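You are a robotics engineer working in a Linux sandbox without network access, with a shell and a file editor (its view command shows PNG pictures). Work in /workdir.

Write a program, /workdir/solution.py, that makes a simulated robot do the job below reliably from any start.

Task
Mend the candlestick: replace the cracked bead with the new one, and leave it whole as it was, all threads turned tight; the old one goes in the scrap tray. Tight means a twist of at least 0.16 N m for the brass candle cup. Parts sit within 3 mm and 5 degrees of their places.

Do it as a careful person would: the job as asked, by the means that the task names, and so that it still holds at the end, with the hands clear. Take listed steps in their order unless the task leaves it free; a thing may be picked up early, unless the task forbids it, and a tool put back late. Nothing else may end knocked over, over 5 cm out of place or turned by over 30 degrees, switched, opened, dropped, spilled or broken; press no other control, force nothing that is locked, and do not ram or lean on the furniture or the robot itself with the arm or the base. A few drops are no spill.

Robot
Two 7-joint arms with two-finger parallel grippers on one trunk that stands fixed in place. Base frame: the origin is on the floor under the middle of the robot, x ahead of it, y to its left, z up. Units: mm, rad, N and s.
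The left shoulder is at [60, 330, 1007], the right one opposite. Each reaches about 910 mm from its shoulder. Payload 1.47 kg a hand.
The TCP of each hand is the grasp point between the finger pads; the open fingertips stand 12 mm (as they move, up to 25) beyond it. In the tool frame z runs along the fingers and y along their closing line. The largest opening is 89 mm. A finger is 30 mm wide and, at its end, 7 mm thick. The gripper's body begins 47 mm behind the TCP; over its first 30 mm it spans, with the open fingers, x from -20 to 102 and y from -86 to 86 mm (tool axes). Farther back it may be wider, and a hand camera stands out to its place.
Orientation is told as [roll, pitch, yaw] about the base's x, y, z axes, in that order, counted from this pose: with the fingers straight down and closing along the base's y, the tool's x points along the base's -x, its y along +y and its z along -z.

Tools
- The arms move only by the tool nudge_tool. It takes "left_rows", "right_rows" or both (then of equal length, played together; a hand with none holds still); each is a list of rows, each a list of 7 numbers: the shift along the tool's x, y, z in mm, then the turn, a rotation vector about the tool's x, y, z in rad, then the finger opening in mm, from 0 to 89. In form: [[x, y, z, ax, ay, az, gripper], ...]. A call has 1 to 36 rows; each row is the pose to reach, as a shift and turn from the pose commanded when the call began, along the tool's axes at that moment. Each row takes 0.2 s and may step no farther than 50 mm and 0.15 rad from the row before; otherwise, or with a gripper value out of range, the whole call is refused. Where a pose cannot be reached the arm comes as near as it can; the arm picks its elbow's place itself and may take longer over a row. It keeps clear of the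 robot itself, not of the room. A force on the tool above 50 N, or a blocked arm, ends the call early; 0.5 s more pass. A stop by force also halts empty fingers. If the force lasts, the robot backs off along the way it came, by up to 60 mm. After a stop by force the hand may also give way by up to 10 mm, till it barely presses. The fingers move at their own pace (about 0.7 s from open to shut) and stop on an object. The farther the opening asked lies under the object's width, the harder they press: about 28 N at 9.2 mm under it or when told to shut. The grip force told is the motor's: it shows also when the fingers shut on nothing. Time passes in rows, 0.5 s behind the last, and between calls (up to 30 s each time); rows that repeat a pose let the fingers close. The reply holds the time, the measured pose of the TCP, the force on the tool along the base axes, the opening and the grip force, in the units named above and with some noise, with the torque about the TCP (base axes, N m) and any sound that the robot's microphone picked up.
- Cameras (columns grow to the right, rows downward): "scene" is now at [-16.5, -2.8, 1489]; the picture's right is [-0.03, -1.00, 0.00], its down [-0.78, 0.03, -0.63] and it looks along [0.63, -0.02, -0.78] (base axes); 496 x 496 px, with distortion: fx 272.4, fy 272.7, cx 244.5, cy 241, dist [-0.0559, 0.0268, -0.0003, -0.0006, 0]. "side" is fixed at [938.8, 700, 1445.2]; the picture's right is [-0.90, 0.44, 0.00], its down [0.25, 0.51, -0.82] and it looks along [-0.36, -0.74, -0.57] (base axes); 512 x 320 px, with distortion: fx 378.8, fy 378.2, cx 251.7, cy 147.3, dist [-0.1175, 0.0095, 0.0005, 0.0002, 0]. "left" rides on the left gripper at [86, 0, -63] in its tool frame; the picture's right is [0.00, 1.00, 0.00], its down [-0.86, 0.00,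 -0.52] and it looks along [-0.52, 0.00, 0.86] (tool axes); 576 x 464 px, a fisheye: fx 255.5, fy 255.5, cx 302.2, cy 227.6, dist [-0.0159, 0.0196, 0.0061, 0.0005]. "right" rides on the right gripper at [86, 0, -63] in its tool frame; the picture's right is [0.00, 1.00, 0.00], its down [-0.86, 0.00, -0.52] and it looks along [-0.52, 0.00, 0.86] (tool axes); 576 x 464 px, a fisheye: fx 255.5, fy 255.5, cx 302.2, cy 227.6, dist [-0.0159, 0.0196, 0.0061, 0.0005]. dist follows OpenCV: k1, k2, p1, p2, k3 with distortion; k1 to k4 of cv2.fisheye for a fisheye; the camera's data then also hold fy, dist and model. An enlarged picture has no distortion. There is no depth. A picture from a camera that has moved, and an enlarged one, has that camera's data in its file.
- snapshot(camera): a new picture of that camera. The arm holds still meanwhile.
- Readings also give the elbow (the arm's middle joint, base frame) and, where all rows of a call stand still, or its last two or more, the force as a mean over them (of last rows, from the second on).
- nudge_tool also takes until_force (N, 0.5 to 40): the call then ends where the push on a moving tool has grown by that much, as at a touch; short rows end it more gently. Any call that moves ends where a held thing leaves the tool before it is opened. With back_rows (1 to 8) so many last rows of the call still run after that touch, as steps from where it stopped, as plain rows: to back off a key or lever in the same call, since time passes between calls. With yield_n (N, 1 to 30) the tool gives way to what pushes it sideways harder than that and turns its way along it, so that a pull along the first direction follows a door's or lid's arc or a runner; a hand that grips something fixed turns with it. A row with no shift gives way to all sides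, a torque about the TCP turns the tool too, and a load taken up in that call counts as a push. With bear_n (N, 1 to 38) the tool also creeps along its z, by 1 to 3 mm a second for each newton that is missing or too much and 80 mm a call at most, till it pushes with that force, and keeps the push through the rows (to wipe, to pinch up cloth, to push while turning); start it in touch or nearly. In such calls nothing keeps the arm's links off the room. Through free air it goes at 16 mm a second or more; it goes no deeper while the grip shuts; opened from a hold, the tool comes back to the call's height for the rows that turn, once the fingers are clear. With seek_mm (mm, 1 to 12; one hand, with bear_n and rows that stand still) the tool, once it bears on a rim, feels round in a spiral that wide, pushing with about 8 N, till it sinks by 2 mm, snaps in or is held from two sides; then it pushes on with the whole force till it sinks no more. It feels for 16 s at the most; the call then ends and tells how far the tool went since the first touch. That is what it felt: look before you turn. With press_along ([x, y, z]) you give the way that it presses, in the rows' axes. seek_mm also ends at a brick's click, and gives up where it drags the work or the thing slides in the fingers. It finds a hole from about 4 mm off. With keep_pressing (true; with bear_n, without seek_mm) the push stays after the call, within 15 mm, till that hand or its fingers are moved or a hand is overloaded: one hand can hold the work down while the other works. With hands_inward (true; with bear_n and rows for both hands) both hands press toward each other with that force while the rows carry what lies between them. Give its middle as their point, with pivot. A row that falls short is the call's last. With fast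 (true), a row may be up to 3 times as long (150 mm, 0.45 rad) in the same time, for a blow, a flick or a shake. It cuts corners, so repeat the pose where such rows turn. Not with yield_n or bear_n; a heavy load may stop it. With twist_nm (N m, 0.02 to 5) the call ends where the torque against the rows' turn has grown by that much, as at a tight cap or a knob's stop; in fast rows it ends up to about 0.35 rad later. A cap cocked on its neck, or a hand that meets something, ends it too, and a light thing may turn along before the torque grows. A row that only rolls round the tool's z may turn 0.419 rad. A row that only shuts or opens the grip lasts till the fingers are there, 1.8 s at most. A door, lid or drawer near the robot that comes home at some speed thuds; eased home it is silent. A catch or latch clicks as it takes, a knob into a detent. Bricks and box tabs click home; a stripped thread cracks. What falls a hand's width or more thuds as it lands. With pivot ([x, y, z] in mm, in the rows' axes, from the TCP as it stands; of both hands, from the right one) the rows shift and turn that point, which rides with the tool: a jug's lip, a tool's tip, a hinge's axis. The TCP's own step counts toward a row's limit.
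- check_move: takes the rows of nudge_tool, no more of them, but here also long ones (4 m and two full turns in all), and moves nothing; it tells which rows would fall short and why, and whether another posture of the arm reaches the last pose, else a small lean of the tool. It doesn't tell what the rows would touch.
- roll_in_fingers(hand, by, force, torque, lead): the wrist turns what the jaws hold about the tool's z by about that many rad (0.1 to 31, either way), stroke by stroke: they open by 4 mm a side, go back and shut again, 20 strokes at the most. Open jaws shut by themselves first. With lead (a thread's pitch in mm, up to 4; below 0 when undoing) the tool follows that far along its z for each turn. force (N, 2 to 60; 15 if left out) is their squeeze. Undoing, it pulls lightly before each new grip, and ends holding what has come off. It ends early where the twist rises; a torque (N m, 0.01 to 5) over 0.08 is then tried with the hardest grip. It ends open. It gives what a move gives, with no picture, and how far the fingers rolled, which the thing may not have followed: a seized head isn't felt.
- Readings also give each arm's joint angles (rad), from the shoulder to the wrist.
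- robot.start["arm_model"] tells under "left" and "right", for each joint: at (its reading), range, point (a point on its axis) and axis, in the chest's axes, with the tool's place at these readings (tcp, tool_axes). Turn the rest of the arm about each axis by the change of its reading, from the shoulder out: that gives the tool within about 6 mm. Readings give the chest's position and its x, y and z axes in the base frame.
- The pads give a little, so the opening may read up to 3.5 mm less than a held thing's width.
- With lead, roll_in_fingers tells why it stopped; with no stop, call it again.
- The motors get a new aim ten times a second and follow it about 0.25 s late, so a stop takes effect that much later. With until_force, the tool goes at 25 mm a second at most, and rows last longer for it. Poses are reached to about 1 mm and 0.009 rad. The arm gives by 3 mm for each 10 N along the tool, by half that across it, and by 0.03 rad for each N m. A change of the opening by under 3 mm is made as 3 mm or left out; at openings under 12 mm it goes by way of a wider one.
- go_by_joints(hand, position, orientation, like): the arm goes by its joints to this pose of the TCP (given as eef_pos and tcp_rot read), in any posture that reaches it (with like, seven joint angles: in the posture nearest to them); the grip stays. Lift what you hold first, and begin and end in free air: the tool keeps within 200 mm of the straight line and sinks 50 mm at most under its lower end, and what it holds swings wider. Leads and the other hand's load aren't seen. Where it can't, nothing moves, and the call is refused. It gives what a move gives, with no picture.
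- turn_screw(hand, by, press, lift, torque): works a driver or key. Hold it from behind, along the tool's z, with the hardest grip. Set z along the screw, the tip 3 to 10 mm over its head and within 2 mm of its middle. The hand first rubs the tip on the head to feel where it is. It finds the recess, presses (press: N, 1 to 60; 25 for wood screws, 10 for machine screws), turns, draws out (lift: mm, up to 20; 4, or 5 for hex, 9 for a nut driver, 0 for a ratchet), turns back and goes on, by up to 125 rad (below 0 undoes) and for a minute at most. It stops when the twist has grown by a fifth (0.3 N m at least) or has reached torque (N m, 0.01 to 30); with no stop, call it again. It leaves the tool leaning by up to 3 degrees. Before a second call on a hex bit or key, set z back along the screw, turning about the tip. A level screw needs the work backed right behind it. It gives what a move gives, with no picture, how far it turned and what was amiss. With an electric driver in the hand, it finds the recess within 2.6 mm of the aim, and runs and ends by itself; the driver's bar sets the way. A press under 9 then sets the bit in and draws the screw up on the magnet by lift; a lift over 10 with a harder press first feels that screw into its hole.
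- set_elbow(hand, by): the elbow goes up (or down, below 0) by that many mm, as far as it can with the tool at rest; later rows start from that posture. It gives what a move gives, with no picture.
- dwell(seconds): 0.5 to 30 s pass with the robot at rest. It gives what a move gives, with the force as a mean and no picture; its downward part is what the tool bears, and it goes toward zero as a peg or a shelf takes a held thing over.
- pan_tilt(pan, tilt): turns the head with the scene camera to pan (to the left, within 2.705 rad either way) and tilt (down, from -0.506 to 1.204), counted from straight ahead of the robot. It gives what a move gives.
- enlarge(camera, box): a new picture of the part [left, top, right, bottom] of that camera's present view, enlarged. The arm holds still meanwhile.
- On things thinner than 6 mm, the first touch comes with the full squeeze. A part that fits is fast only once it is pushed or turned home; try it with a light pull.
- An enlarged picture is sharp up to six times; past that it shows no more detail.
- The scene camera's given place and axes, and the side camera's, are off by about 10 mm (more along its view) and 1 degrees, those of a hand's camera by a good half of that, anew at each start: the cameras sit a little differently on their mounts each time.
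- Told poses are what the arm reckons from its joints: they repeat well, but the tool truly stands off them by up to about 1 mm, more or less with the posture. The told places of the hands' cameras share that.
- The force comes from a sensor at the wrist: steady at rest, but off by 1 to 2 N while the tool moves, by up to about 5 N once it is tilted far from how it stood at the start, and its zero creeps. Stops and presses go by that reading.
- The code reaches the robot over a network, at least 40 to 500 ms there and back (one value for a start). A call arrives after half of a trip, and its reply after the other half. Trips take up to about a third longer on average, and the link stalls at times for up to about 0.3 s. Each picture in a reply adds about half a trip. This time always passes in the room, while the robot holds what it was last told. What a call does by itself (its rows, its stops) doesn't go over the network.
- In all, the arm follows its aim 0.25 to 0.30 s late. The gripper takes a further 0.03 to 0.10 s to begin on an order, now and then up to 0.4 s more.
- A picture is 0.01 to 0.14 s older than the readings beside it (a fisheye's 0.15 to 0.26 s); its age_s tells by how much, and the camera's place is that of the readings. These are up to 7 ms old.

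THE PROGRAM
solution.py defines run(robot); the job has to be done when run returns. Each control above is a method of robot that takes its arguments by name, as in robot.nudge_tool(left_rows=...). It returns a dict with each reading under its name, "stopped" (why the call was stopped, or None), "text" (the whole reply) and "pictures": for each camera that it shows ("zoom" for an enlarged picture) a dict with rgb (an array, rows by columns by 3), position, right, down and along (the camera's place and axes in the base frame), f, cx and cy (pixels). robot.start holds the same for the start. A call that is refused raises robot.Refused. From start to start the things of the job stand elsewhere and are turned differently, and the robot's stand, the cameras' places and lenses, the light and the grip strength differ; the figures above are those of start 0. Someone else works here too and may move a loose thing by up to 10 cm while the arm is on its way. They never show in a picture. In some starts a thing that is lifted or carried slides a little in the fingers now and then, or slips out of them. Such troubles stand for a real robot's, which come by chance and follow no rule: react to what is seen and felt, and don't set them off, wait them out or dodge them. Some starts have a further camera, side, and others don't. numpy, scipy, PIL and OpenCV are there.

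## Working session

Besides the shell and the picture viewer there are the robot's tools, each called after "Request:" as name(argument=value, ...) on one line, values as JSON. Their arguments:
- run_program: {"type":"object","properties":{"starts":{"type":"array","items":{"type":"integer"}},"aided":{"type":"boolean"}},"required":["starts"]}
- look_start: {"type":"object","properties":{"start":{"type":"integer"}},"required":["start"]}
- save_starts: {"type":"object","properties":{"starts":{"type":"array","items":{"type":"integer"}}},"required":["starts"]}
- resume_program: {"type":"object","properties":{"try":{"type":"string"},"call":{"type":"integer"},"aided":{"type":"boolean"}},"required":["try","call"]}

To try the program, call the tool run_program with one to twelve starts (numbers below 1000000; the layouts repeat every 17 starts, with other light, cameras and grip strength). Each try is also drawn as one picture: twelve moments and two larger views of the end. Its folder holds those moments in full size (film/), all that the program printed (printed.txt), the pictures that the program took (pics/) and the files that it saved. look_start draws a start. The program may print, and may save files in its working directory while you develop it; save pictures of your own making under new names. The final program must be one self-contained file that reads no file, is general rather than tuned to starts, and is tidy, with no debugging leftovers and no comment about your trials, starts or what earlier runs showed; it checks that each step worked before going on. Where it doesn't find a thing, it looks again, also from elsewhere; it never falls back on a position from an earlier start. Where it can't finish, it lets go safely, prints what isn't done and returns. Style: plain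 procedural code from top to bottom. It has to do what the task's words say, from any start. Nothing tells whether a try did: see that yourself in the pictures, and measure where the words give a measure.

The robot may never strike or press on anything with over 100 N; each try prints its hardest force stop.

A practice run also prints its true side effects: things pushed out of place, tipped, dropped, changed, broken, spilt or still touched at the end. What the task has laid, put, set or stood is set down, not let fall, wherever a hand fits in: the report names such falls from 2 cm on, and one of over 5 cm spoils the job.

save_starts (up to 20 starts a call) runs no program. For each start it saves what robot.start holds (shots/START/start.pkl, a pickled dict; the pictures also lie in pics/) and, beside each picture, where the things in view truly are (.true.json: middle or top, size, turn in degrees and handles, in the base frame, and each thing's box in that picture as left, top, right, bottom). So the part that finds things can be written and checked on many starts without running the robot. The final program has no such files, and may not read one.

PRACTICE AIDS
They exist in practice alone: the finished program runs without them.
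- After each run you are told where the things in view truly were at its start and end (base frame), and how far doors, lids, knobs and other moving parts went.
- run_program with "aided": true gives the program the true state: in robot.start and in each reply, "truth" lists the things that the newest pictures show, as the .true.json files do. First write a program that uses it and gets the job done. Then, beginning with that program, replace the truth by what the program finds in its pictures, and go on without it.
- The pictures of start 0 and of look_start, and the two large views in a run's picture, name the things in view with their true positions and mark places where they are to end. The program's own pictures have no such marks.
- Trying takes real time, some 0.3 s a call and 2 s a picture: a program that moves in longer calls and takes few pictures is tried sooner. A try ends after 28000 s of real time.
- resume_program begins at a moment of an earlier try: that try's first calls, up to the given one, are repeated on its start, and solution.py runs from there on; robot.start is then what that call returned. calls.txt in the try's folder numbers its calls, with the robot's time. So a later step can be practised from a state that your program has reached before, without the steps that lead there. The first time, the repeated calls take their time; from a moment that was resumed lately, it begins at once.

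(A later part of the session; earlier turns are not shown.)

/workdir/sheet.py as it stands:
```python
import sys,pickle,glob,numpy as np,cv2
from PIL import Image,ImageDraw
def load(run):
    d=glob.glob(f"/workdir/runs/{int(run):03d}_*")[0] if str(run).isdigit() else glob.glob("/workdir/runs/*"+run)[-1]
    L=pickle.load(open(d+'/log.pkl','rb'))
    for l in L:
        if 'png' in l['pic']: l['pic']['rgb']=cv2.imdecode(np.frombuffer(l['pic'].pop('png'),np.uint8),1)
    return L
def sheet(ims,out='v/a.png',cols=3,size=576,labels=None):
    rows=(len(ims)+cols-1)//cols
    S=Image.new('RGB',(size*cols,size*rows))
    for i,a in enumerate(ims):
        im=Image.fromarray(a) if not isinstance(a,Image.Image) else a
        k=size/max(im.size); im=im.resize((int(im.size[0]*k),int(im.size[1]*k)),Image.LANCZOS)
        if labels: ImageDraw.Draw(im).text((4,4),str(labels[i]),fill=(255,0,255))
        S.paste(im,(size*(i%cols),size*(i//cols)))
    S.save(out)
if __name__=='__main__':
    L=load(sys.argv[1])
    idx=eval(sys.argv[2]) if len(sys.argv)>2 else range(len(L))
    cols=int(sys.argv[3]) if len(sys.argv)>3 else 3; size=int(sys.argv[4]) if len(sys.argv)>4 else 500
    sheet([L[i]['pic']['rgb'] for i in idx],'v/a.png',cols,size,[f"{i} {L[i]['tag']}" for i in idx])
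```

```bash
cd /workdir; cat src/d_look.py
```

```text
# ---------------------------------------------------------------- looking

def view_of(camera, picture):
    view = dict(picture, camera=camera)
    if camera in HANDS:
        position, axes = view["tool"] = tool(camera)
        place, facing = cameras[camera]["mount"]
        view.update(position=position + axes @ place, axes=axes @ facing)
    else:
        view.update(position=picture["position"] + cameras[camera]["shift"],
                    axes=np.c_[picture["right"], picture["down"], picture["along"]])
    return view


def shoot(robot, camera, points=None):
    """A new picture: whole, or enlarged round the points."""
    if points is None:
        cameras[camera]["whole"] = robot.snapshot(camera=camera)["pictures"][camera]
        return view_of(camera, cameras[camera]["whole"])
    whole = view_of(camera, cameras[camera]["whole"])
    pixels = project(whole, points)
    size = np.array(whole["rgb"].shape[1::-1])
    half = np.clip(np.ptp(pixels, axis=0).max() / 2, 48, 170)
    middle = np.clip((pixels.min(0) + pixels.max(0)) / 2, half, size - half)
    box = np.r_[middle - half, middle + half].astype(int).tolist()
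    return view_of(camera, robot.enlarge(camera=camera, box=box)["pictures"]["zoom"])


def around(place, radius, height):
    return place + circles([(radius, 0), (radius, height)], 12)


def stick_shape(exact=False):
    """The candlestick as it now is. Exact: what has play on the rod only hides the rest."""
    shape = list(LOWER_BEADS)
    for name in stack:
        shape += raised(PARTS[name]["shape"], PARTS[name]["seat"]) if name != "candle cup" else []
    if exact:
        shape = [(profile, "cover") for profile, kind in shape if kind == "solid"]
    if "candle cup" in stack:
        return FOOT_SHAPE + shape + raised(CUP_SHAPE, PARTS["candle cup"]["seat"])
    rod = [(3, min(stack_height(), ROD_HEIGHT - 9)), (3, ROD_HEIGHT - 0.7)]
    return FOOT_SHAPE + shape + [(rod, "solid"), ([(2.3, ROD_HEIGHT)], "rim")]


def hand_outline(view, origin, axes):
    """What a hand camera's picture shows, in the tool's frame: the fingers, or else the candlestick."""
    if "opening" in view:
        edges = FINGER_EDGES + [0, view["opening"] / 2, 0]
        return straight_outline(np.concatenate([edges, edges * [1, -1, 1]]), view, origin, axes)
    position, frame = view["tool"]
    return turned_outline(stick_shape(True), view, origin + axes @ frame.T @ (places["candlestick"] - position), axes @ frame.T)


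def fit_mount(hand, views, span, least):
    """Finds how the camera sits on the hand, searching that far for it. Tells whether the pictures agree."""
    place, facing = cameras[hand]["mount"]
    views = [dict(view, position=place, axes=facing) for view in views]
    origin = search_edges(views, hand_outline, np.zeros(3), np.eye(3), grid((span, span, 2.5 * span), 1.5) @ facing.T, 1.5)
    origin, axes, met = fit_edges(views, hand_outline, origin, np.eye(3), [9, 9, 9, 0.008, 0.008, 0.008],
                                  (2, 2, 1.5, 1.5, 1, 1, 0.7, 0.7))
    if met > least:
        cameras[hand]["mount"] = axes.T @ (place - origin), axes.T @ facing
    return met > least


def calibrate(robot, hand):
    """Places an empty hand's camera by the look of its own fingers, unless that has been done."""
    if "fingers" not in cameras[hand]:
        opening = set_width(robot, hand, OPEN)
        position, axes = tool(hand)
        view = dict(shoot(robot, hand, position + grid((1, 1, 0), 1) * [22, 56, 0] @ axes.T), opening=opening)
        if fit_mount(hand, [view], 12, 0.85):
            cameras[hand]["fingers"] = view
    return "fingers" in cameras[hand]


def spot(view, name, near, span):
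    """Where near a place the picture shows a thing's colours best; None where it does not show them."""
    cells = np.r_[near[:2], world["table"]] + grid((span, span, 0), max(2, span / 35))
    place, score = best_places(view, BLOBS[name], cells, 1)[0]
    return place if score > LEAST_SCORE else None


def overlook(hand, place, aside):
    """A pose high over the table from which the camera looks down on a place."""
    toward = outward(hand, place)
    position = np.r_[place[:2], world["table"] + OVERHEAD] - 35 * level(toward) + aside * level(toward + np.pi / 2)
    return within_reach(hand, make_pose(position, toward, 0.55, toward))


def overview(robot, pan):
    """The head's enlarged picture of the table at that bearing."""
    robot.pan_tilt(pan=pan, tilt=0.87)
    shoot(robot, "scene")
    return shoot(robot, "scene", around(600 * level(pan) + world["table"] * UP, 360, 0))


def table_cells():
    cells = grid((450, 700, 0), 6) + [600, 0, world["table"]]
    return cells[np.minimum(*(apart(cells, SHOULDER[hand]) for hand in HANDS)) < 920]


def guesses(robot, name):
    """Places to look for a thing: where it was, then what the head and the side camera suggest."""
    if name in places:
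        yield places[name]
    for pan in (0.0, 0.5, -0.5, None):
        if pan is not None or "side" in cameras:
            rest(robot, *HANDS)
            view = shoot(robot, "side") if pan is None else overview(robot, pan)
            yield from (place for place, score in best_places(view, BLOBS[name], table_cells(), 2) if score > LEAST_SCORE)


def locate(robot, name):
    """Finds a thing from above. A place counts once two looks from different sides agree on it."""
    for guess in guesses(robot, name):
        hand = nearer_hand(guess)
        for aside in (150, -150, 0) if name == "candlestick" else (0, 80, -80):
            reach_out(robot, hand, overlook(hand, guess, aside))
            if not calibrate(robot, hand):
                continue
            place = spot(shoot(robot, hand, around(guess, 190, 60)), name, guess, 140)
            if place is not None and apart(place, guess) < 20:
                places[name] = place
                return
            guess = guess if place is None else place
    raise Trouble(f"the {name} is not to be found")


def fit_stick(views, span, rise):
    """Fits the candlestick near its known place; rise is how free its height is. Tells whether it is there."""
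    outline = partial(turned_outline, stick_shape())
    origin = search_edges(views, outline, places["candlestick"], np.eye(3), grid((span, span, rise), 1.5), 1.5)
    origin, axes, met = fit_edges(views, outline, origin, np.eye(3), [5, 5, rise, 0.003, 0.003, 0], (3, 2, 1.5, 1))
    if met < 0.3:
        return False
    outline = partial(turned_outline, stick_shape(True))
    origin, axes, met = fit_edges(views, outline, origin, axes, [2, 2, rise, 0.003, 0.003, 0], (1.5, 1, 1, 0.8))
    places["candlestick"] = origin + ROD_HEIGHT * (axes[:, 2] - UP)
    return met > 0.3


def fit_part(view, name, middle, axes, reach, spread):
    """Fits a part within that reach of a place. Returns its middle, its axes and the share of its outline met."""
    outline = partial(turned_outline, PARTS[name]["shape"])
    middle = search_edges([view], outline, middle, axes, reach, 1.5)
    return fit_edges([view], outline, middle, axes, spread, (3, 3, 2, 2, 1.3, 1.3, 0.9, 0.9, 0.7))


def hold_in_view(hand):
    position, axes = tool(hand)
    return position + axes @ held["middle"], axes @ held["axes"]


def load_points(hand):
    part = PARTS[held["name"]]
    return around(hold_in_view(hand)[0] - (part["height"] / 2 + 4) * UP, part["radius"] + 8, part["height"] + 8)


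def examine_load(view):
    """Measures how the part sits in the fingers."""
    position, frame = view["tool"]
    middle, axes = hold_in_view(held["hand"])
    middle, axes, met = fit_part(view, held["name"], middle, axes, grid((6, 0, 6), 1.5) @ frame.T, [3, 3, 3, 0.05, 0.05, 0])
    if met > 0.5:
        held.update(middle=frame.T @ (middle - position), axes=frame.T @ axes)
    return met > 0.5
```

```bash
cd /workdir; cat src/e_job.py; cat src/dbg.py
```

```text
# ---------------------------------------------------------------- handling the parts

def carrying(middle, heading):
    """The pose that holds the part upright with its middle at that place."""
    pose = make_pose(middle, heading)
    pose[4:] = swing(axes_of(pose) @ held["axes"][:, 2], UP)[:2]
    return shifted(pose, -axes_of(pose) @ held["middle"])


def headings(hand, place):
    return outward(hand, place) + np.linspace(-2.1, 2.1, 15)


def merit(hand, pose, width, but=None):
    """How good a pose is to work in; below zero it is too tight or too far."""
    gap = min(clearance(hand, way, width, but) for way in (pose, drawn_back(pose, 45)))
    return min(gap - 4, 30, 10 * (spare_reach(hand, pose) + 2))


def best_pose(hand, poses, width, but=None):
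    """The pose with the most room, and the least turn from the hand's present heading; and its merit."""
    merits = np.array([merit(hand, pose, width, but) for pose in poses])
    turns = np.abs(np.array(poses)[:, 3] - pose_now(hand)[3])
    best = np.argmax(merits - turns)
    return poses[best], merits[best]


def jaws_for(name):
    return PARTS[name]["width"] + 17


def over_rod(hand, heading):
    """The pose from which the camera sees the rod's tip past the load, or past the empty fingers."""
    if held:
        return carrying(places["candlestick"] + (ROD_HEIGHT + 26 + PARTS[held["name"]]["height"] / 2) * UP, heading)
    return make_pose(places["candlestick"] + 232 * UP, heading)


def heading_at_rod(hand):
    toward = outward(hand, places["candlestick"])
    return toward + np.clip(pose_now(hand)[3] - toward, -2.1, 2.1)


def see_stick(robot, hand, heading):
    """Takes the hand over the candlestick, wherever that now stands, and measures its place."""
    for _ in range(5):
        stick = places["candlestick"]
        reach_out(robot, hand, within_reach(hand, over_rod(hand, heading)))
        points = np.vstack([around(stick, 56, 0), around(stick + 160 * UP, 30, 45)])
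        view = shoot(robot, hand, np.vstack([points, load_points(hand)]) if held else points)
        if fit_stick([view], 9, 0):
            if apart(places["candlestick"], stick) < 6:
                return view
            continue
        place = spot(shoot(robot, hand), "candlestick", stick, 140)
        if place is not None:
            places["candlestick"] = place
        elif held:
            heading += 0.8 * np.sign(outward(hand, stick) - heading)
        else:
            locate(robot, "candlestick")
    raise Trouble("the candlestick does not look as it should")


def grip(robot, hand, name, middle, axes):
    """Shuts the fingers on a part and notes how it sits in them."""
    width = set_width(robot, hand, SHUT)
    if abs(width - PARTS[name]["width"]) > 3.5:
        set_width(robot, hand, jaws_for(name))
        return False
    position, frame = tool(hand)
    held.update(name=name, hand=hand, middle=frame.T @ (middle - position) * [1, 0, 1], axes=frame.T @ axes)
    return True


def release(robot, hand):
    name = held["name"]
    held.clear()
    set_width(robot, hand, jaws_for(name))


def lower(robot, hand, depth, force):
    """Lowers the hand slowly, at most by that depth, until it touches. Tells whether it has."""
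    return move(robot, hand, [shifted(pose_now(hand), -depth * UP)], SHUT, step=2, until_force=force) is not None


def grasp_poses(hand, name, middle, lean):
    part = PARTS[name]
    poses = []
    for heading in headings(hand, middle) if lean == 0 else outward(hand, middle) + np.linspace(-0.6, 0.6, 7):
        pose = make_pose(middle, heading, lean, heading)
        poses.append(shifted(pose, -axes_of(pose) @ [-min(8, 24 * lean), 0, part["hold"]]))
    return poses


def plan_grasp(name):
    """The hand and pose for a part that stands on the table: the worker upright if it can, else the least lean."""
    middle = places[name] + PARTS[name]["height"] / 2 * UP
    plans = []
    for hand in HANDS:
        for lean in np.arange(0, 1.01, 0.125):
            pose, good = best_pose(hand, grasp_poses(hand, name, middle, lean), jaws_for(name), name)
            plans.append((min(good, 12) - 6 * lean + 3 * (hand == world["worker"]) - 20 * (good < 0), hand, pose))
    score, hand, pose = max(plans, key=lambda plan: plan[0])
    if score < -35:
        raise Trouble(f"no hand can get at the {name}")
    return hand, pose


def see_part(robot, hand, name):
    """Measures a part on the table below the hand. Tells whether it is there."""
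    part, guess = PARTS[name], places[name]
    view = shoot(robot, hand, around(guess, part["radius"] + 25, part["height"]))
    place = spot(view, name, guess, 24)
    if place is None:
        return False
    half = part["height"] / 2 * UP
    middle, axes, met = fit_part(view, name, place + half, np.eye(3), grid((9, 9, 6), 1.5), [5, 5, 4, 0.05, 0.05, 0])
    if met < 0.4:
        return False
    places[name] = middle - half
    return True


def pick_up(robot, name):
    """Takes a part from the table, after a last look at it."""
    for _ in range(6):
        hand, pose = plan_grasp(name)
        guess = places[name]
        reach_out(robot, hand, within_reach(hand, shifted(drawn_back(pose, 45), 15 * UP)))
        if not (calibrate(robot, hand) and see_part(robot, hand, name)):
            locate(robot, name)
            continue
        if apart(places[name], guess) > 10:
            continue
        pose = shifted(pose, places[name] - guess)
        move(robot, hand, [drawn_back(pose, 32)], jaws_for(name), step=10)
        blocked = move(robot, hand, [pose], jaws_for(name), step=4, rest=1, until_force=5)
        if not blocked and grip(robot, hand, name, places[name] + PARTS[name]["height"] / 2 * UP, np.eye(3)):
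            del places[name]
            move(robot, hand, [shifted(pose, 35 * UP)], SHUT, step=10, rest=1)
            examine_load(shoot(robot, hand, load_points(hand)))
            return
        move(robot, hand, [drawn_back(pose, 45)], jaws_for(name), step=10)
    raise Trouble(f"the {name} could not be picked up")


def choose_spot(hand):
    """A free place on the table for the part in the hand, and the pose that stands it there."""
    name, cells = held["name"], world["cells"]
    things = columns()
    gap = np.min(apart(cells[:, None], things[:, :3]) - things[:, 3], 1) - PARTS[name]["radius"]
    room = world["room"] - PARTS[name]["radius"]
    far = np.maximum(apart(cells, SHOULDER[world["worker"]]) - 660, 0)
    scores = np.minimum(room, 40) + 0.7 * np.minimum(gap, 50) - 0.08 * apart(cells, places["candlestick"]) - far
    scores[(room < 10) | (gap < 25) | (far > 35)] = -np.inf
    for _ in range(40):
        best = np.argmax(scores)
        if scores[best] == -np.inf:
            break
        place = np.r_[cells[best, :2], world["table"]]
        middle = place + PARTS[name]["height"] / 2 * UP
        pose, good = best_pose(hand, [carrying(middle, heading) for heading in headings(hand, place)], jaws_for(name))
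        if good > 4:
            return place, pose
        scores[apart(cells, place) < 20] = -np.inf
    raise Trouble(f"there is no free place for the {name}")


def lay_down(robot):
    """Stands the part in the hand on a free place of the table."""
    hand, name = held["hand"], held["name"]
    part = PARTS[name]
    for _ in range(5):
        place, pose = choose_spot(hand)
        travel(robot, hand, within_reach(hand, shifted(pose, 55 * UP)))
        view = shoot(robot, hand, np.vstack([around(place, 45, 0), load_points(hand)]))
        examine_load(view)
        pose = carrying(place + part["height"] / 2 * UP, pose[3])
        if sample(pale(view), project(view, place + circles([(8, 0), (part["radius"] + 6, 0)]))).mean() > 0.6:
            blocked = move(robot, hand, [shifted(pose, 6 * UP)], SHUT, step=5, until_force=5)
            if not blocked and lower(robot, hand, 13, 2.5):
                release(robot, hand)
                places[name] = place
                move(robot, hand, [shifted(drawn_back(pose, 45), 15 * UP)], jaws_for(name), step=10, rest=1)
                if not see_part(robot, hand, name):
                    locate(robot, name)
                return
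            move(robot, hand, [shifted(pose, 55 * UP)], SHUT, step=10)
        world["room"] = np.minimum(world["room"], apart(world["cells"], place))
    raise Trouble(f"the {name} could not be set down")


def lift_off_rod(robot):
    """Slides the part in the hand off the rod."""
    hand, part = held["hand"], PARTS[held["name"]]
    rise = places["candlestick"][2] + ROD_HEIGHT + 26 + part["height"] / 2 - hold_in_view(hand)[0][2]
    if move(robot, hand, [shifted(pose_now(hand), rise * UP)], SHUT, step=5, rest=1, until_force=5):
        raise Trouble(f"the {held['name']} sticks on the rod")


def grip_on_rod(robot, name):
    """Grips the topmost part of the candlestick."""
    hand, part = world["worker"], PARTS[name]
    for _ in range(3):
        heading = heading_at_rod(hand)
        see_stick(robot, hand, heading)
        middle = places["candlestick"] + part["seat"] * UP
        pose = make_pose(middle + part["hold"] * UP, heading)
        move(robot, hand, [shifted(pose, (part["height"] / 2 + 12) * UP)], jaws_for(name), step=10)
        if not move(robot, hand, [shifted(pose, 3 * UP)], jaws_for(name), step=4, until_force=4):
            settle(robot, hand, pose, jaws_for(name))
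            if grip(robot, hand, name, middle, np.eye(3)):
                return
        move(robot, hand, [make_pose(places["candlestick"] + 232 * UP, heading)], jaws_for(name), step=10)
    raise Trouble(f"the {name} could not be gripped")


def take_off(robot, name):
    grip_on_rod(robot, name)
    lift_off_rod(robot)
    stack.remove(name)


def scrap(robot):
    """Sets the part in the hand down in the middle of the scrap tray."""
    hand, name = held["hand"], held["name"]
    for _ in range(5):
        tray = places["scrap tray"]
        middle = tray + (4 + PARTS[name]["height"] / 2) * UP
        for lean in (0, 0.15, 0.3, 0.45):
            poses = [make_pose(middle, heading, lean, outward(hand, tray)) for heading in headings(hand, tray)]
            pose, good = best_pose(hand, [shifted(p, -axes_of(p) @ held["middle"]) for p in poses], jaws_for(name), "scrap tray")
            if good > 0:
                break
        travel(robot, hand, within_reach(hand, shifted(pose, 110 * UP)))
        place = spot(shoot(robot, hand), "scrap tray", tray, 140)
        if place is None:
            raise Trouble("the scrap tray is out of sight")
        places["scrap tray"] = place
        if apart(place, tray) > 12:
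            continue
        pose = shifted(pose, place - tray)
        move(robot, hand, [shifted(pose, 45 * UP)], SHUT, step=15)
        if not move(robot, hand, [shifted(pose, 6 * UP)], SHUT, step=4, until_force=4) and lower(robot, hand, 13, 2.5):
            held.clear()
            set_width(robot, hand, PARTS[name]["width"] + 10)
            move(robot, hand, [shifted(pose, 70 * UP)], PARTS[name]["width"] + 10, step=10, rest=1)
            shoot(robot, hand, around(place, 70, 30))
            return
        move(robot, hand, [shifted(pose, 60 * UP)], SHUT, step=10)
    raise Trouble(f"the {name} could not be put in the scrap tray")


def put_on_rod(robot):
    """Guides the part in the hand down the rod until it rests."""
    hand, name = held["hand"], held["name"]
    part = PARTS[name]
    entry = 4 if name == "candle cup" else 9
    for miss in ([0, 0], [0, 0], [1.2, 0], [-1.2, 0], [0, 1.2], [0, -1.2]):
        heading = heading_at_rod(hand)
        examine_load(see_stick(robot, hand, heading))
        aim = places["candlestick"] + miss[0] * level(heading) + miss[1] * level(heading + np.pi / 2)
        mouth = aim + (ROD_HEIGHT + part["height"] / 2) * UP
        settle(robot, hand, carrying(mouth + 4 * UP, heading), SHUT)
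        lower(robot, hand, 4 + entry + 3, 6)
        if hold_in_view(hand)[0][2] < mouth[2] - entry:
            if name != "candle cup":
                move(robot, hand, [carrying(aim + (part["seat"] + 4) * UP, heading)], SHUT, step=4, until_force=6)
                lower(robot, hand, 8, 3)
            if hold_in_view(hand)[0][2] < aim[2] + part["seat"] + (7 if name == "candle cup" else 3):
                return
        lift_off_rod(robot)
    raise Trouble(f"the {name} does not go on the rod")


def fetch(robot, name):
    """Gets a part from the table into the worker's upright hand, by way of a nearer place if it stands too far."""
    for _ in range(3):
        pick_up(robot, name)
        if held["hand"] == world["worker"] and held["axes"][2, 2] < -0.97:
            return
        lay_down(robot)
    raise Trouble(f"the {name} could not be taken upright")


def put_on(robot, name):
    fetch(robot, name)
    put_on_rod(robot)
    hand = held["hand"]
    release(robot, hand)
    stack.append(name)
    move(robot, hand, [make_pose(places["candlestick"] + 232 * UP, pose_now(hand)[3])], jaws_for(name), step=10)
    see_stick(robot, hand, heading_at_rod(hand))


# ---------------------------------------------------------------- the candle cup's thread

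def hold_foot(robot):
    """The free hand presses the foot down with its shut fingertips, so that it cannot turn with the cup."""
    hand, worker = other(world["worker"]), world["worker"]
    stick = places["candlestick"]
    ahead = outward(hand, stick)
    poses = []
    for toward in ahead + np.array([0, 0.25, -0.25, 0.5, -0.5]):
        for side in (1, -1):
            tip = make_pose(stick + 12 * UP - 33 * level(toward), toward + side * np.pi / 2, 0.7, toward)
            poses.append(drawn_back(tip, 25))
    pose = max(poses, key=lambda pose: merit(hand, pose, 0, "candlestick") - 5 * abs(wrap(bearing(axes_of(pose)[:, 2]) - ahead)))
    near = shifted(drawn_back(pose, 130), 15 * UP)
    travel(robot, hand, within_reach(hand, shifted(near, (world["table"] + OVERHEAD - near[2]) * UP)), SHUT)
    travel(robot, hand, near, SHUT)
    blocked = move(robot, hand, [shifted(pose, 14 * UP)], SHUT, step=8, until_force=5)
    if blocked or not lower(robot, hand, 22, 5):
        raise Trouble("the foot could not be held")
    down = (tool(hand)[1].T @ -UP).tolist()
    note(robot.nudge_tool(**{hand + "_rows": [[0] * 7] * 8}, bear_n=12, keep_pressing=True, press_along=down))
    world["steadied"] = True


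def free_foot(robot):
    hand = other(world["worker"])
    pose = shifted(pose_now(hand), 18 * UP)
    move(robot, hand, [pose, drawn_back(pose, 130)], SHUT, step=15)
    world["steadied"] = False
    rest(robot, hand)


def unscrew_cup(robot):
    hand = world["worker"]
    see_stick(robot, hand, outward(hand, places["candlestick"]))
    hold_foot(robot)
    grip_on_rod(robot, "candle cup")
    for _ in range(4):
        reply = note(robot.roll_in_fingers(hand=hand, by=-31, force=25, lead=-1))
        if "come off" in reply["text"]:
            break
    else:
        raise Trouble("the candle cup does not come off its thread")
    free_foot(robot)
    lift_off_rod(robot)
    stack.remove("candle cup")


def screw_cup_on(robot):
    hand = world["worker"]
    fetch(robot, "candle cup")
    put_on_rod(robot)
    held.clear()
    for _ in range(4):
        reply = note(robot.roll_in_fingers(hand=hand, by=31, force=15, lead=1, torque=0.06))
        if "rose" in reply["text"]:
            break
    else:
        raise Trouble("the candle cup does not run down its thread")
    stack.append("candle cup")
    move(robot, hand, [make_pose(places["candlestick"] + 232 * UP, pose_now(hand)[3])], jaws_for("candle cup"), step=10)


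def tighten_cup(robot):
    hand = world["worker"]
    see_stick(robot, hand, outward(hand, places["candlestick"]) + 0.6)
    hold_foot(robot)
    grip_on_rod(robot, "candle cup")
    for _ in range(25):
        note(robot.nudge_tool(**{hand + "_rows": [[0, 0, 0, 0, 0, 0.015 * k, SHUT] for k in range(1, 5)]}))
        if now[hand + "_wrist_torque"][2] > TWIST:
            break
    else:
        raise Trouble("the candle cup does not get tight")
    release(robot, hand)
    move(robot, hand, [make_pose(places["candlestick"] + 232 * UP, pose_now(hand)[3])], jaws_for("candle cup"), step=10)
    free_foot(robot)
    see_stick(robot, hand, heading_at_rod(hand))


# ---------------------------------------------------------------- the job

def survey(robot):
    """Finds the things, and measures the candlestick, the table's height and the worker's camera."""
    for hand in HANDS:
        unfold(robot, hand)
    view = overview(robot, 0.0)
    for name in ("candlestick", "scrap tray", "new bead"):
        place, score = best_places(view, BLOBS[name], table_cells(), 1)[0]
        if score > LEAST_SCORE:
            places[name] = place
    first = dict(places)
    locate(robot, "candlestick")
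    hand = world["worker"] = nearer_hand(places["candlestick"])
    views = []
    for offset in (0, 1.6, -1.6):
        heading = outward(hand, places["candlestick"]) + offset
        reach_out(robot, hand, within_reach(hand, over_rod(hand, heading)))
        calibrate(robot, hand)
        views.append(shoot(robot, hand, np.vstack([around(places["candlestick"], 60, 0), around(places["candlestick"] + 160 * UP, 36, 45)])))
    if not fit_stick(views, 12, 6):
        raise Trouble("the candlestick could not be measured")
    for _ in range(2):
        fit_mount(hand, [cameras[hand]["fingers"], *views], 0, 0.3)
        place, facing = cameras[hand]["mount"]
        views = [dict(v, position=v["tool"][0] + v["tool"][1] @ place, axes=v["tool"][1] @ facing) for v in views]
        fit_stick(views, 0, 1)
    world["table"] = places["candlestick"][2]
    shift = places["candlestick"] - first["candlestick"]
    cameras["scene"]["shift"] = shift
    for name in ("scrap tray", "new bead"):
        if name in places:
            places[name] = places[name] + shift
    map_table(dict(view, position=view["position"] + shift))


def mend(robot):
    survey(robot)
    unscrew_cup(robot)
    lay_down(robot)
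    for name in ("drip pan", "red bead"):
        take_off(robot, name)
        lay_down(robot)
    locate(robot, "scrap tray")
    take_off(robot, "cracked bead")
    scrap(robot)
    locate(robot, "new bead")
    for name in ("new bead", "red bead", "drip pan"):
        put_on(robot, name)
    screw_cup_on(robot)
    tighten_cup(robot)
    rest(robot, *HANDS)


def run(robot):
    note(robot.start)
    world.update(table=USUAL_TABLE_HEIGHT, steadied=False)
    stack[:] = ["cracked bead", "red bead", "drip pan", "candle cup"]
    for camera, picture in robot.start["pictures"].items():
        cameras[camera] = dict(whole=picture, gain=white_balance(picture["rgb"]), mount=(LENS_PLACE, LENS_AXES), shift=np.zeros(3))
    try:
        mend(robot)
        print("The candlestick is mended.")
    except (Trouble, robot.Refused) as trouble:
        print(f"Not done: {trouble}")


# ---------------------------------------------------------------- practice only
import pickle, time, traceback, copy
np.set_printoptions(suppress=True,linewidth=200,precision=2)
LOG=[]; TRUE={}; N=[0]; CHAIN=[]
OUT=open('log.txt','w')
def dbg(*a): print(*a,file=OUT,flush=True)
def state():
    cams={k:{a:(b if a not in('whole','fingers') else {x:y for x,y in b.items() if x!='rgb'}) for a,b in v.items()} for k,v in cameras.items()}
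    return copy.deepcopy(dict(now=now,world={k:v for k,v in world.items() if k not in('cells','room')},places=places,stack=stack,held=held,cameras=cams))
class Spy:
    def __init__(s,robot):
        s.r=robot; s.start=robot.start; s.Refused=robot.Refused
        for t in robot.start.get('truth',[]) or []: TRUE[t['name']]=t
    def __getattr__(s,name):
        f=getattr(s.r,name)
        def g(**kw):
            try: r=f(**kw)
            except s.Refused as e:
                dbg('  REFUSED',name,e); raise
            N[0]+=1
            for t in r.get('truth',[]) or []:
                if 'centre' in t or 'centre' not in TRUE.get(t['name'],{}): TRUE[t['name']]=t
            s.truth=r.get('truth')
            if name not in('enlarge','snapshot'):
                h=kw.get('hand') or ('left' if 'left_rows' in kw else 'right')
                ex=[l for l in r['text'].split('\n') if not l.startswith(('left_','right_','time_s','chest','head pan','left joints','right joints'))]
                o={k:v for k,v in kw.items() if not k.endswith('_rows') and k not in('hand','like','press_along','position','orientation')}
                dbg(f"    #{N[0]} {name[:5]} {h[0]} t{r.get('time_s')}",r.get(h+'_eef_pos'),r.get(h+'_tcp_rot'),'F',r.get(h+'_force'),'T',r.get(h+'_wrist_torque'),'w',r.get(h+'_width'),'g',r.get(h+'_grip_force'),'q',np.round(r.get(h+'_joint angles',[]),1).tolist(),o or '',ex or '')
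            return r
        return g
_shoot=shoot
def shoot(robot,camera,points=None):
    v=_shoot(robot,camera,points); w=dict(v); w['png']=cv2.imencode('.jpg',w.pop('rgb'),[cv2.IMWRITE_JPEG_QUALITY,97])[1].tobytes()
    v['index']=len(LOG); LOG.append(dict(tag=f"{N[0]} "+'>'.join(CHAIN[-2:]),view=w,state=state(),truth=robot.truth,drawn=[]))
    dbg(f"   pic {v['index']} #{N[0]} {camera}",'>'.join(CHAIN)); return v
_fit=fit_edges
def fit_edges(views,outline,origin,axes,*a,**k):
    o,x,m=_fit(views,outline,origin,axes,*a,**k)
    for v in views:
        if 'index' in v: LOG[v['index']]['drawn']=project(v,outline(v,o,x)[0])
    dbg('     fit',CHAIN[-1],[v.get('index') for v in views],o,np.degrees(x[:2,2]),round(float(m),2)); return o,x,m
_best=best_places
def best_places(view,blobs,cells,count):
    r=_best(view,blobs,cells,count); dbg('     blob',view.get('index'),blobs[-1][0],[(p.round().tolist(),round(float(s),2)) for p,s in r]); return r
def traced(name):
    f=globals()[name]
    def g(*a,**k):
        CHAIN.append(name); loud=name not in QUIET
        if loud: dbg(' '*len(CHAIN)+'>',name,[x for x in a if isinstance(x,str)],f'#{N[0]}')
        try:
            r=f(*a,**k)
            if name=='examine_load': dbg('     load',held['name'],held['middle'],np.degrees(held['axes'][:2,2]),r)
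            if name=='choose_spot': dbg('     spot',r[0],r[1][3:])
            if name=='plan_grasp': dbg('     plan',r)
            return r
        except Exception as e:
            dbg(' '*len(CHAIN)+'!',name,repr(e)); raise
        finally: CHAIN.pop()
    globals()[name]=g
QUIET='fit_stick fit_part fit_mount examine_load choose_spot plan_grasp see_part see_stick calibrate'.split()
for _n in QUIET+'survey locate pick_up lay_down grip_on_rod lift_off_rod scrap put_on_rod hold_foot free_foot unscrew_cup screw_cup_on tighten_cup'.split()+EXTRA:
    traced(_n)
_run=run
def run(robot):
    try: _run(Spy(robot))
    except Exception: print(traceback.format_exc()[-700:]); dbg(traceback.format_exc())
    pickle.dump(LOG,open('log.pkl','wb'))
```

```bash
cd /workdir; cat show.py lg.py ba3.py; ls runs; ls runs/022_start5; ls shots | head -30; cat shots/0/pics/000_scene.true.json | head -c 3000
```

```text
import sys,pickle,glob,numpy as np,cv2
from sheet import sheet
def rundir(run):
    run=str(run)
    return sorted(glob.glob(f"/workdir/runs/*_start{run}"))[-1] if run.isdigit() else sorted(glob.glob("/workdir/runs/"+run+'*'))[-1]
def pics(run):
    L=pickle.load(open(rundir(run)+'/log.pkl','rb'))
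    for i,l in enumerate(L):
        l['view']['rgb']=cv2.imdecode(np.frombuffer(l['view'].pop('png'),np.uint8),1); l['i']=i
    return L
def marked(l,px=None):
    im=cv2.resize(l['view']['rgb'],None,fx=2,fy=2,interpolation=cv2.INTER_CUBIC)
    for u in (l['drawn'] if px is None else px): cv2.circle(im,tuple(np.round(((u+0.5)*2-0.5)*16).astype(int).tolist()),36,(255,0,255),-1,cv2.LINE_AA,4)
    return im
if __name__=='__main__':
    L=pics(sys.argv[1]); idx=eval(sys.argv[2]) if len(sys.argv)>2 else range(len(L))
    cols=int(sys.argv[3]) if len(sys.argv)>3 else 4; size=int(sys.argv[4]) if len(sys.argv)>4 else 400
    sheet([marked(L[i]) for i in idx],'v/a.png',cols,size,[f"{i} {L[i]['tag']}" for i in idx])
import sys,re
from show import rundir
a,b=int(sys.argv[2]),int(sys.argv[3]); n=0
for l in open(rundir(sys.argv[1])+'/log.txt'):
    m=re.match(r'\s+#(\d+) ',l)
    if m: n=int(m[1])
    if a<=n<=b:
        l=l.strip().replace(', ',',')
        if 'q' not in sys.argv[4:]: l=re.sub(r' q \[[^\]]*\]','',l)
        if 'r' not in sys.argv[4:]: l=re.sub(r'\] \[[^\]]*\] F','] F',l)
        if l.startswith('pic'): l=' '.join(l.split()[:2])
        print(l.replace('nudge ','').replace("'until_force'",'u')[:330])
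from show import *
exec(open('final.py').read())
np.set_printoptions(suppress=True,linewidth=200,precision=2)
which=sys.argv[1]
def sph(r,c,h): return [(r*np.sqrt(1-(s/c)**2),s) for s in np.linspace(-h/2,h/2,13)]
if which=='candle cup':
    PR=dict(rb=(13.9,.5),zb=(-8.8,2),rl=(15.2,.5),zl=(19,.05),ri=(10.85,.5),rs=(7.6,2),zs=(-19,.05))
    def bodies(g): return [([(g['rs'],g['zs']),(g['rs'],-12)],'solid'),([(g['rb'],g['zb']),(g['rb'],15)],'solid'),([(g['rl'],g['zl'])],'solid'),([(g['ri'],g['zl'])],'rim')]
elif which=='drip pan':
    PR=dict(ro=(26,.05),zb=(0,2),zt=(7.5,.05),ri=(24.85,.05),rh=(3.5,.5),zh=(-1.5,1))
    def bodies(g): return [([(g['ro'],g['zb']),(g['ro'],g['zt'])],'solid'),([(g['rh'],g['zh'])],'rim'),([(g['ri'],g['zt'])],'rim')]
else:
    P=PARTS[which]; R,H=P['radius'],P['height']
    PR=dict(r=(R,.3),c=(.89*R,1),zb=(.24*H,.5),rb=(R*np.sqrt(1-(.24*H/.89/R)**2),.4))
    def bodies(g): return [(sph(g['r'],g['c'],H),'solid'),([(g['rb'],-g['zb'])],'band'),([(g['rb'],g['zb'])],'band')]
K=list(PR); G0=np.array([PR[k][0] for k in K],float); GS=np.array([PR[k][1] for k in K]); G=G0.copy(); ng=len(G)
def ids_of(v,o,a):
    out=[];cov=[]
    for bi,(prof,kind) in list(enumerate(bodies(dict(zip(K,G)))))[::-1]:
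        cloud=o+circles(prof)@a.T; px=project(v,cloud).astype(np.float32); order=cv2.convexHull(px,returnPoints=False).ravel(); loop=np.r_[order,order[0]]
        ln=np.r_[0,np.cumsum(np.linalg.norm(np.diff(px[loop],axis=0),axis=1))]; s=np.interp(np.linspace(0,ln[-1],60,endpoint=False),ln,np.arange(len(loop)))
        i=s.astype(int); t=(s-i)[:,None]; p,q=loop[i],loop[i+1]; ring=cloud[p]*(1-t)+cloud[q]*t; seen=project(v,ring); sh=inside(v,seen)
        if kind=='band': sh&=np.sum(unit(ring-o)*unit(v['position']-ring),1)>.3
        for c in cov: sh&=np.array([cv2.pointPolygonTest(c,tuple(map(float,u)),True)<-3 for u in seen])
        out.append((bi,p[sh],q[sh],t[sh],normals_of(np.roll(seen,-1,0)-np.roll(seen,1,0))[sh],np.full(sh.sum(),kind=='band')))
        if kind=='solid': cov.append(px[order])
    return out
def pts(G,o,a,ids):
    B=bodies(dict(zip(K,G))); return o+np.concatenate([(lambda c:c[p]*(1-t)+c[q]*t)(circles(B[bi][0])) for bi,p,q,t,_,_ in ids])@a.T
D=[]; P=PARTS[which]
for run in sys.argv[2:]:
    for l in pics(run):
        S=l['state']; v=l['view']
        if v['camera']!=S['world'].get('worker') or 'dist' in v: continue
        if S['held'].get('name')==which and ('lay_down' in l['tag'] or 'pick_up' in l['tag'] or 'put_on_rod' in l['tag']) and S['held']['axes'][2,2]<-.97:
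            p,R_=v['tool']; first='lay_down' in l['tag'] and which!='new bead'
            D.append(dict(v=v,o=p+R_@[0 if first else S['held']['middle'][0],0,P['hold']],a=R_@S['held']['axes'],sp=[.4,.4,.6,.01,.01,1e-6] if first else [1,1,1,.01,.01,1e-6],kind='hand'+'1'*first))
        elif 'see_part' in l['tag'] and which in S['places'] and np.linalg.norm(project(v,S['places'][which]+P['height']/2*UP)-288)<60:
            D.append(dict(v=v,o=np.r_[S['places'][which][:2],S['world']['table']+P['height']/2+5*(which=='new bead')],a=np.eye(3),sp=[3,3,.3,1e-3,1e-3,1e-6],kind='table'))
        elif 'see_stick' in l['tag'] and S['stack'][-1:]==[which] and not S['held']:
            D.append(dict(v=v,o=S['places']['candlestick']+P['seat']*UP,a=np.eye(3),sp=[1,1,.3,1e-3,1e-3,1e-6],kind='stack'))
for d in D:
    d['P']=np.zeros(6)
    if d['kind'] in('table','stack'): d['o']=search_edges([d['v']],partial(turned_outline,bodies(dict(zip(K,G)))),d['o'],d['a'],grid((5,5,0),1),1)
n=ng+6*len(D)
for span in [1.2,1,1,1,.8,.8,.7,.7,.6,.6]:
    H_=np.zeros((n,n)); b=np.zeros(n); H_[range(ng),range(ng)]=1/GS**2; b[:ng]=(G0-G)/GS**2
    for k,d in enumerate(D):
        Q=d['P']; ix=np.r_[0:ng,ng+6*k:ng+6*k+6]; S=np.array(d['sp']); H_[ix[ng:],ix[ng:]]+=1/S**2; b[ix[ng:]]-=Q/S**2; v=d['v']
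        ids=ids_of(v,d['o']+Q[:3],turn(Q[3:])@d['a']); N=np.concatenate([i[4] for i in ids]); Bn=np.concatenate([i[5] for i in ids])
        fn=lambda G,Q: pts(G,d['o']+Q[:3],turn(Q[3:])@d['a'],ids)
        X=fn(G,Q); u=project(v,X); sc=pixels_per_mm(v,d['o']); off,st=nearest_edges(v,X,N,Bn,span,sc); J=np.zeros((len(X),ng+6))
        for j in range(ng+6):
            e=np.zeros(ng+6); e[j]=1e-4; J[:,j]=np.sum((project(v,fn(G+e[:ng],Q+e[ng:]))-u)*N,1)/1e-4/sc
        w=st/(st+.05)/(1+(off/(.4*span))**2)**2/.5**2
        H_[np.ix_(ix,ix)]+=J.T@(J*w[:,None]); b[ix]+=J.T@(w*off); d['px']=u; d['res']=np.median(np.abs(off))
    x=np.linalg.solve(H_,b); G=G+x[:ng]
    for k,d in enumerate(D): d['P']=d['P']+x[ng+6*k:ng+6*k+6]
print(which,{k:round(float(g),2) for k,g in zip(K,G)})
ims=[]
for kind in('hand1','hand','table','stack'):
    E=[d for d in D if d['kind']==kind]
    if not E: continue
    M=np.array([np.r_[d['v']['tool'][1].T@d['P'][:3],57.3*d['v']['tool'][1].T@d['P'][3:],d['res']] for d in E]); print(' ',kind,len(E),M.mean(0),M.std(0))
    if kind!='hand': ims.append(marked(dict(view=E[-1]['v']),E[-1]['px']))
pickle.dump(ims,open('v/'+which.replace(' ','_')+'.pkl','wb'))
002_start0
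003_start0
004_start0
005_start0
006_start0
007_start0
008_start0
009_start0
010_start0
011_start0
012_start0
013_start0
014_start0
015_start0
016_start8
017_start17
017_start18
017_start20
017_start21
017_start22
017_start26
018_start34
019_start0
020_start0
021_start0
022_start1
022_start2
022_start3
022_start4
022_start5
022_start8
022_start9
calls.txt
film
film.png
log.pkl
log.txt
pics
printed.txt
solution.py
0
1
10
11
12
13
14
15
16
2
3
4
5
6
7
8
9
{"time_s": 0.0, "things": [{"name": "candlestick foot", "centre": [513.0, 20.0, 825.0], "size": [92.0, 92.0, 171.0], "yaw": 160.0, "tilt": 0, "foot_top_z": [740.0, 911.0], "box": [213, 251, 241, 273]}, {"name": "blue glass bead", "centre": [513.0, 20.0, 783.0], "size": [46.0, 44.0, 34.0], "yaw": 160.0, "tilt": 0, "foot_top_z": [766.0, 800.0], "box": [220, 249, 234, 260]}, {"name": "brass spacer", "centre": [513.0, 20.0, 804.0], "size": [26.0, 25.0, 9.0], "yaw": 160.0, "tilt": 0, "foot_top_z": [800.0, 809.0]}, {"name": "green glass bead", "centre": [513.0, 20.0, 824.0], "size": [42.0, 40.0, 31.0], "yaw": 160.0, "tilt": 0, "foot_top_z": [809.0, 840.0], "box": [220, 243, 234, 253]}, {"name": "new bead", "centre": [784.0, 175.0, 759.0], "size": [38.0, 36.0, 29.0], "yaw": -131.0, "tilt": 0, "foot_top_z": [745.0, 774.0], "box": [183, 198, 192, 208]}, {"name": "red glass bead", "centre": [513.0, 20.0, 882.0], "size": [33.0, 31.0, 26.0], "yaw": 160.0, "tilt": 0, "foot_top_z": [869.0, 895.0], "box": [221, 234, 232, 239]}, {"name": "brass drip pan", "centre": [513.0, 20.0, 902.0], "size": [52.0, 52.0, 15.0], "yaw": 160.0, "tilt": 0, "foot_top_z": [895.0, 910.0], "box": [217, 222, 234, 236]}, {"name": "brass candle cup", "centre": [513.0, 20.0, 920.0], "size": [29.0, 29.0, 38.0], "yaw": 160.0, "tilt": 0, "foot_top_z": [901.0, 939.0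], "box": [220, 216, 231, 232]}, {"name": "cracked bead", "centre": [513.0, 20.0, 854.0], "size": [38.0, 36.0, 29.0], "yaw": 160.0, "tilt": 0, "foot_top_z": [840.0, 869.0], "box": [220, 236, 233, 246]}, {"name": "scrap tray", "top": [590.0, -138.0, 744.0], "size": [90.0, 90.0], "yaw": -135.0}]}
```

View /workdir/start0/pics/000_side.png

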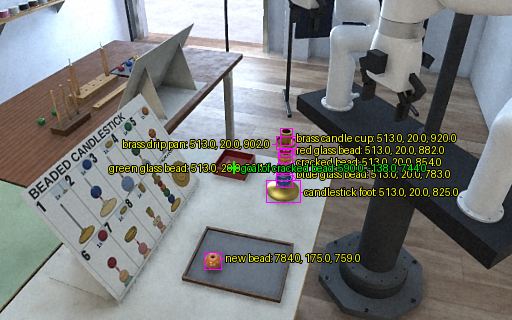

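```bash
cd /workdir; python3 - <<'E'
import json,glob
for s in range(17):
    T={}
    for f in glob.glob(f'shots/{s}/pics/*.true.json'):
        for t in json.load(open(f))['things']: T[t['name']]=t
    print(s,[(n[:9],t['centre'][2],t['size'][0]) for n,t in T.items() if 'centre' in t and ('crack' in n or 'new' in n or 'red' in n or 'cup' in n)], [n for n in T if not any(k in n for k in('bead','brass','foot','scrap'))])
E
cat runs/022_start5/printed.txt; python3 lg.py 5 25 60 | cut -c1-260
```

```text
0 [('new bead', 759.0, 38.0), ('red glass', 882.0, 33.0), ('brass can', 920.0, 29.0), ('cracked b', 854.0, 38.0)] []
1 [('new bead', 759.0, 38.0), ('red glass', 882.0, 33.0), ('brass can', 920.0, 29.0), ('cracked b', 854.0, 38.0)] []
2 [('new bead', 759.0, 38.0), ('red glass', 882.0, 33.0), ('brass can', 920.0, 29.0), ('cracked b', 854.0, 38.0)] ['repair tray']
3 [('new bead', 759.0, 38.0), ('red glass', 882.0, 33.0), ('brass can', 920.0, 29.0), ('cracked b', 854.0, 38.0)] ['repair tray', 'leaflet']
4 [('new bead', 759.0, 38.0), ('red glass', 882.0, 33.0), ('brass can', 920.0, 29.0), ('cracked b', 854.0, 38.0)] ['leaflet']
5 [('new bead', 759.0, 38.0), ('red glass', 882.0, 33.0), ('brass can', 920.0, 29.0), ('cracked b', 854.0, 38.0)] []
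6 [('new bead', 759.0, 38.0), ('red glass', 882.0, 33.0), ('brass can', 920.0, 29.0), ('cracked b', 854.0, 38.0)] ['repair tray']
7 [('new bead', 759.0, 38.0), ('red glass', 882.0, 33.0), ('brass can', 920.0, 29.0), ('cracked b', 854.0, 38.0)] []
8 [('new bead', 759.0, 38.0), ('red glass', 882.0, 33.0), ('brass can', 920.0, 29.0), ('cracked b', 854.0, 38.0)] []
9 [('new bead', 759.0, 38.0), ('red glass', 882.0, 33.0), ('brass can', 920.0, 29.0), ('cracked b', 854.0, 38.0)] []
10 [('new bead', 759.0, 38.0), ('red glass', 882.0, 33.0), ('brass can', 920.0, 29.0), ('cracked b', 854.0, 38.0)] []
11 [('new bead', 759.0, 38.0), ('red glass', 882.0, 33.0), ('brass can', 920.0, 29.0), ('cracked b', 854.0, 38.0)] ['repair tray']
12 [('new bead', 759.0, 38.0), ('red glass', 882.0, 33.0), ('brass can', 920.0, 29.0), ('cracked b', 854.0, 38.0)] []
13 [('new bead', 759.0, 38.0), ('red glass', 882.0, 33.0), ('brass can', 920.0, 29.0), ('cracked b', 854.0, 38.0)] []
14 [('new bead', 759.0, 38.0), ('red glass', 882.0, 33.0), ('brass can', 920.0, 29.0), ('cracked b', 854.0, 38.0)] []
15 [('new bead', 759.0, 38.0), ('red glass', 882.0, 33.0), ('brass can', 920.0, 29.0), ('cracked b', 854.0, 38.0)] ['repair tray']
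16 [('new bead', 759.0, 38.0), ('red glass', 882.0, 33.0), ('brass can', 920.0, 29.0), ('cracked b', 854.0, 38.0)] []
Not done: the candle cup has slipped out of the fingers
#25 r t51.0 [536.3,113.2,784.9] F [0.1,-0.2,1.9] T [-0.11,0.15,0.03] w 0.0 g 22.5 {u: 5}
#26 r t53.6 [535.4,112.8,771.4] F [-0.4,-0.2,2.0] T [-0.12,0.08,-0.01] w 0.0 g 22.5 {u: 5} ["stopped in row 10 (right hand): the force on the tool changed by as much as was asked; the commanded pose now lies on the row's line,as far along as the tool got"]
#27 r t55.8 [535.4,112.9,771.3] F [-5.2,-4.2,12.0] T [-0.19,0.1,-0.02] w 0.0 g 22.7 {'bear_n': 12,'keep_pressing': True}
> grip_on_rod ['candle cup'] #27
#28 l t56.8 [571.6,146.3,971.1] F [-0.1,-0.5,0.2] T [0.09,-0.02,0.0] w 59.9 g 0.1
pic 9
fit fit_stick [9] [572.01 146.97 739.73] [-0.   -0.19] 0.84
fit fit_stick [9] [572.   146.99 739.73] [-0.01 -0.2 ] 0.81
#30 l t58.4 [572.0,146.0,972.1] F [0.3,-0.2,0.5] T [0.04,0.03,0.0] w 44.8 g 0.0
#31 l t60.6 [571.3,147.1,943.9] F [0.1,0.0,0.1] T [0.0,0.0,0.01] w 44.8 g 0.0 {u: 4}
#32 l t61.6 [572.2,145.7,940.8] F [0.2,-0.2,0.2] T [0.03,0.03,0.0] w 44.8 g 0.0
#33 l t62.8 [572.4,146.5,940.4] F [0.3,-0.1,0.4] T [0.03,0.03,0.0] w 44.8 g 0.0
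#34 l t64.0 [571.6,146.1,941.1] F [-0.1,-0.2,0.3] T [0.04,-0.03,0.0] w 44.8 g 0.0
#35 l t65.3 [572.2,146.6,940.7] F [-0.1,-0.3,-0.1] T [0.05,-0.02,0.0] w 44.8 g 0.1
#36 l t66.5 [571.8,146.0,940.2] F [1.0,-0.8,0.1] T [0.05,0.0,-0.01] w 28.1 g 27.5
#37 roll_ l t132.8 [572.0,146.4,943.3] F [0.4,0.2,0.7] T [-0.02,0.06,0.0] w 42.5 g 0.1 {'by': -31,'force': 25,'lead': -1} ['fingers rolled: -15.184','strokes: 6']
#38 roll_ l t192.0 [572.5,146.5,950.9] F [-0.1,-0.2,-0.5] T [0.03,-0.02,0.0] w 27.5 g 27.9 {'by': -31,'force': 25,'lead': -1} ['fingers rolled: -12.741','strokes: 5','stopped: it has come off its thread and is still held']
> free_foot [] #38
#39 r t194.8 [474.8,56.0,880.9] F [0.0,-0.4,1.5] T [-0.06,0.11,0.04] w 0.0 g 22.3
#40 r t196.8 [474.0,56.3,1040.2] F [0.2,-0.4,1.3] T [-0.06,0.11,0.04] w 59.9 g 0.1
#41 r t202.1 [351.4,-374.7,1118.0] F [0.4,0.1,-0.1] T [0.0,0.04,0.0] w 59.9 g 0.0
#42 r t203.7 [330.6,-450.3,1130.0] F [0.4,-0.5,-0.4] T [0.07,0.06,-0.01] w 59.9 g 0.2
> lift_off_rod [] #42
#43 l t205.7 [572.4,146.4,976.6] F [0.0,-0.1,-0.6] T [0.01,0.0,-0.01] w 27.5 g 27.7 {u: 5}
> lay_down [] #43
spot [556.72  36.17 739.73] [-1.13  0.    0.01]
#44 l t209.2 [565.0,92.3,977.0] F [0.3,0.3,0.5] T [-0.05,0.03,-0.01] w 0.0 g 22.2  ['heard: thud','stopped in row 15 (left hand): the held thing left the tool; the commanded pose is now the measured one']
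! lay_down Lost('the candle cup has slipped out of the fingers')
```

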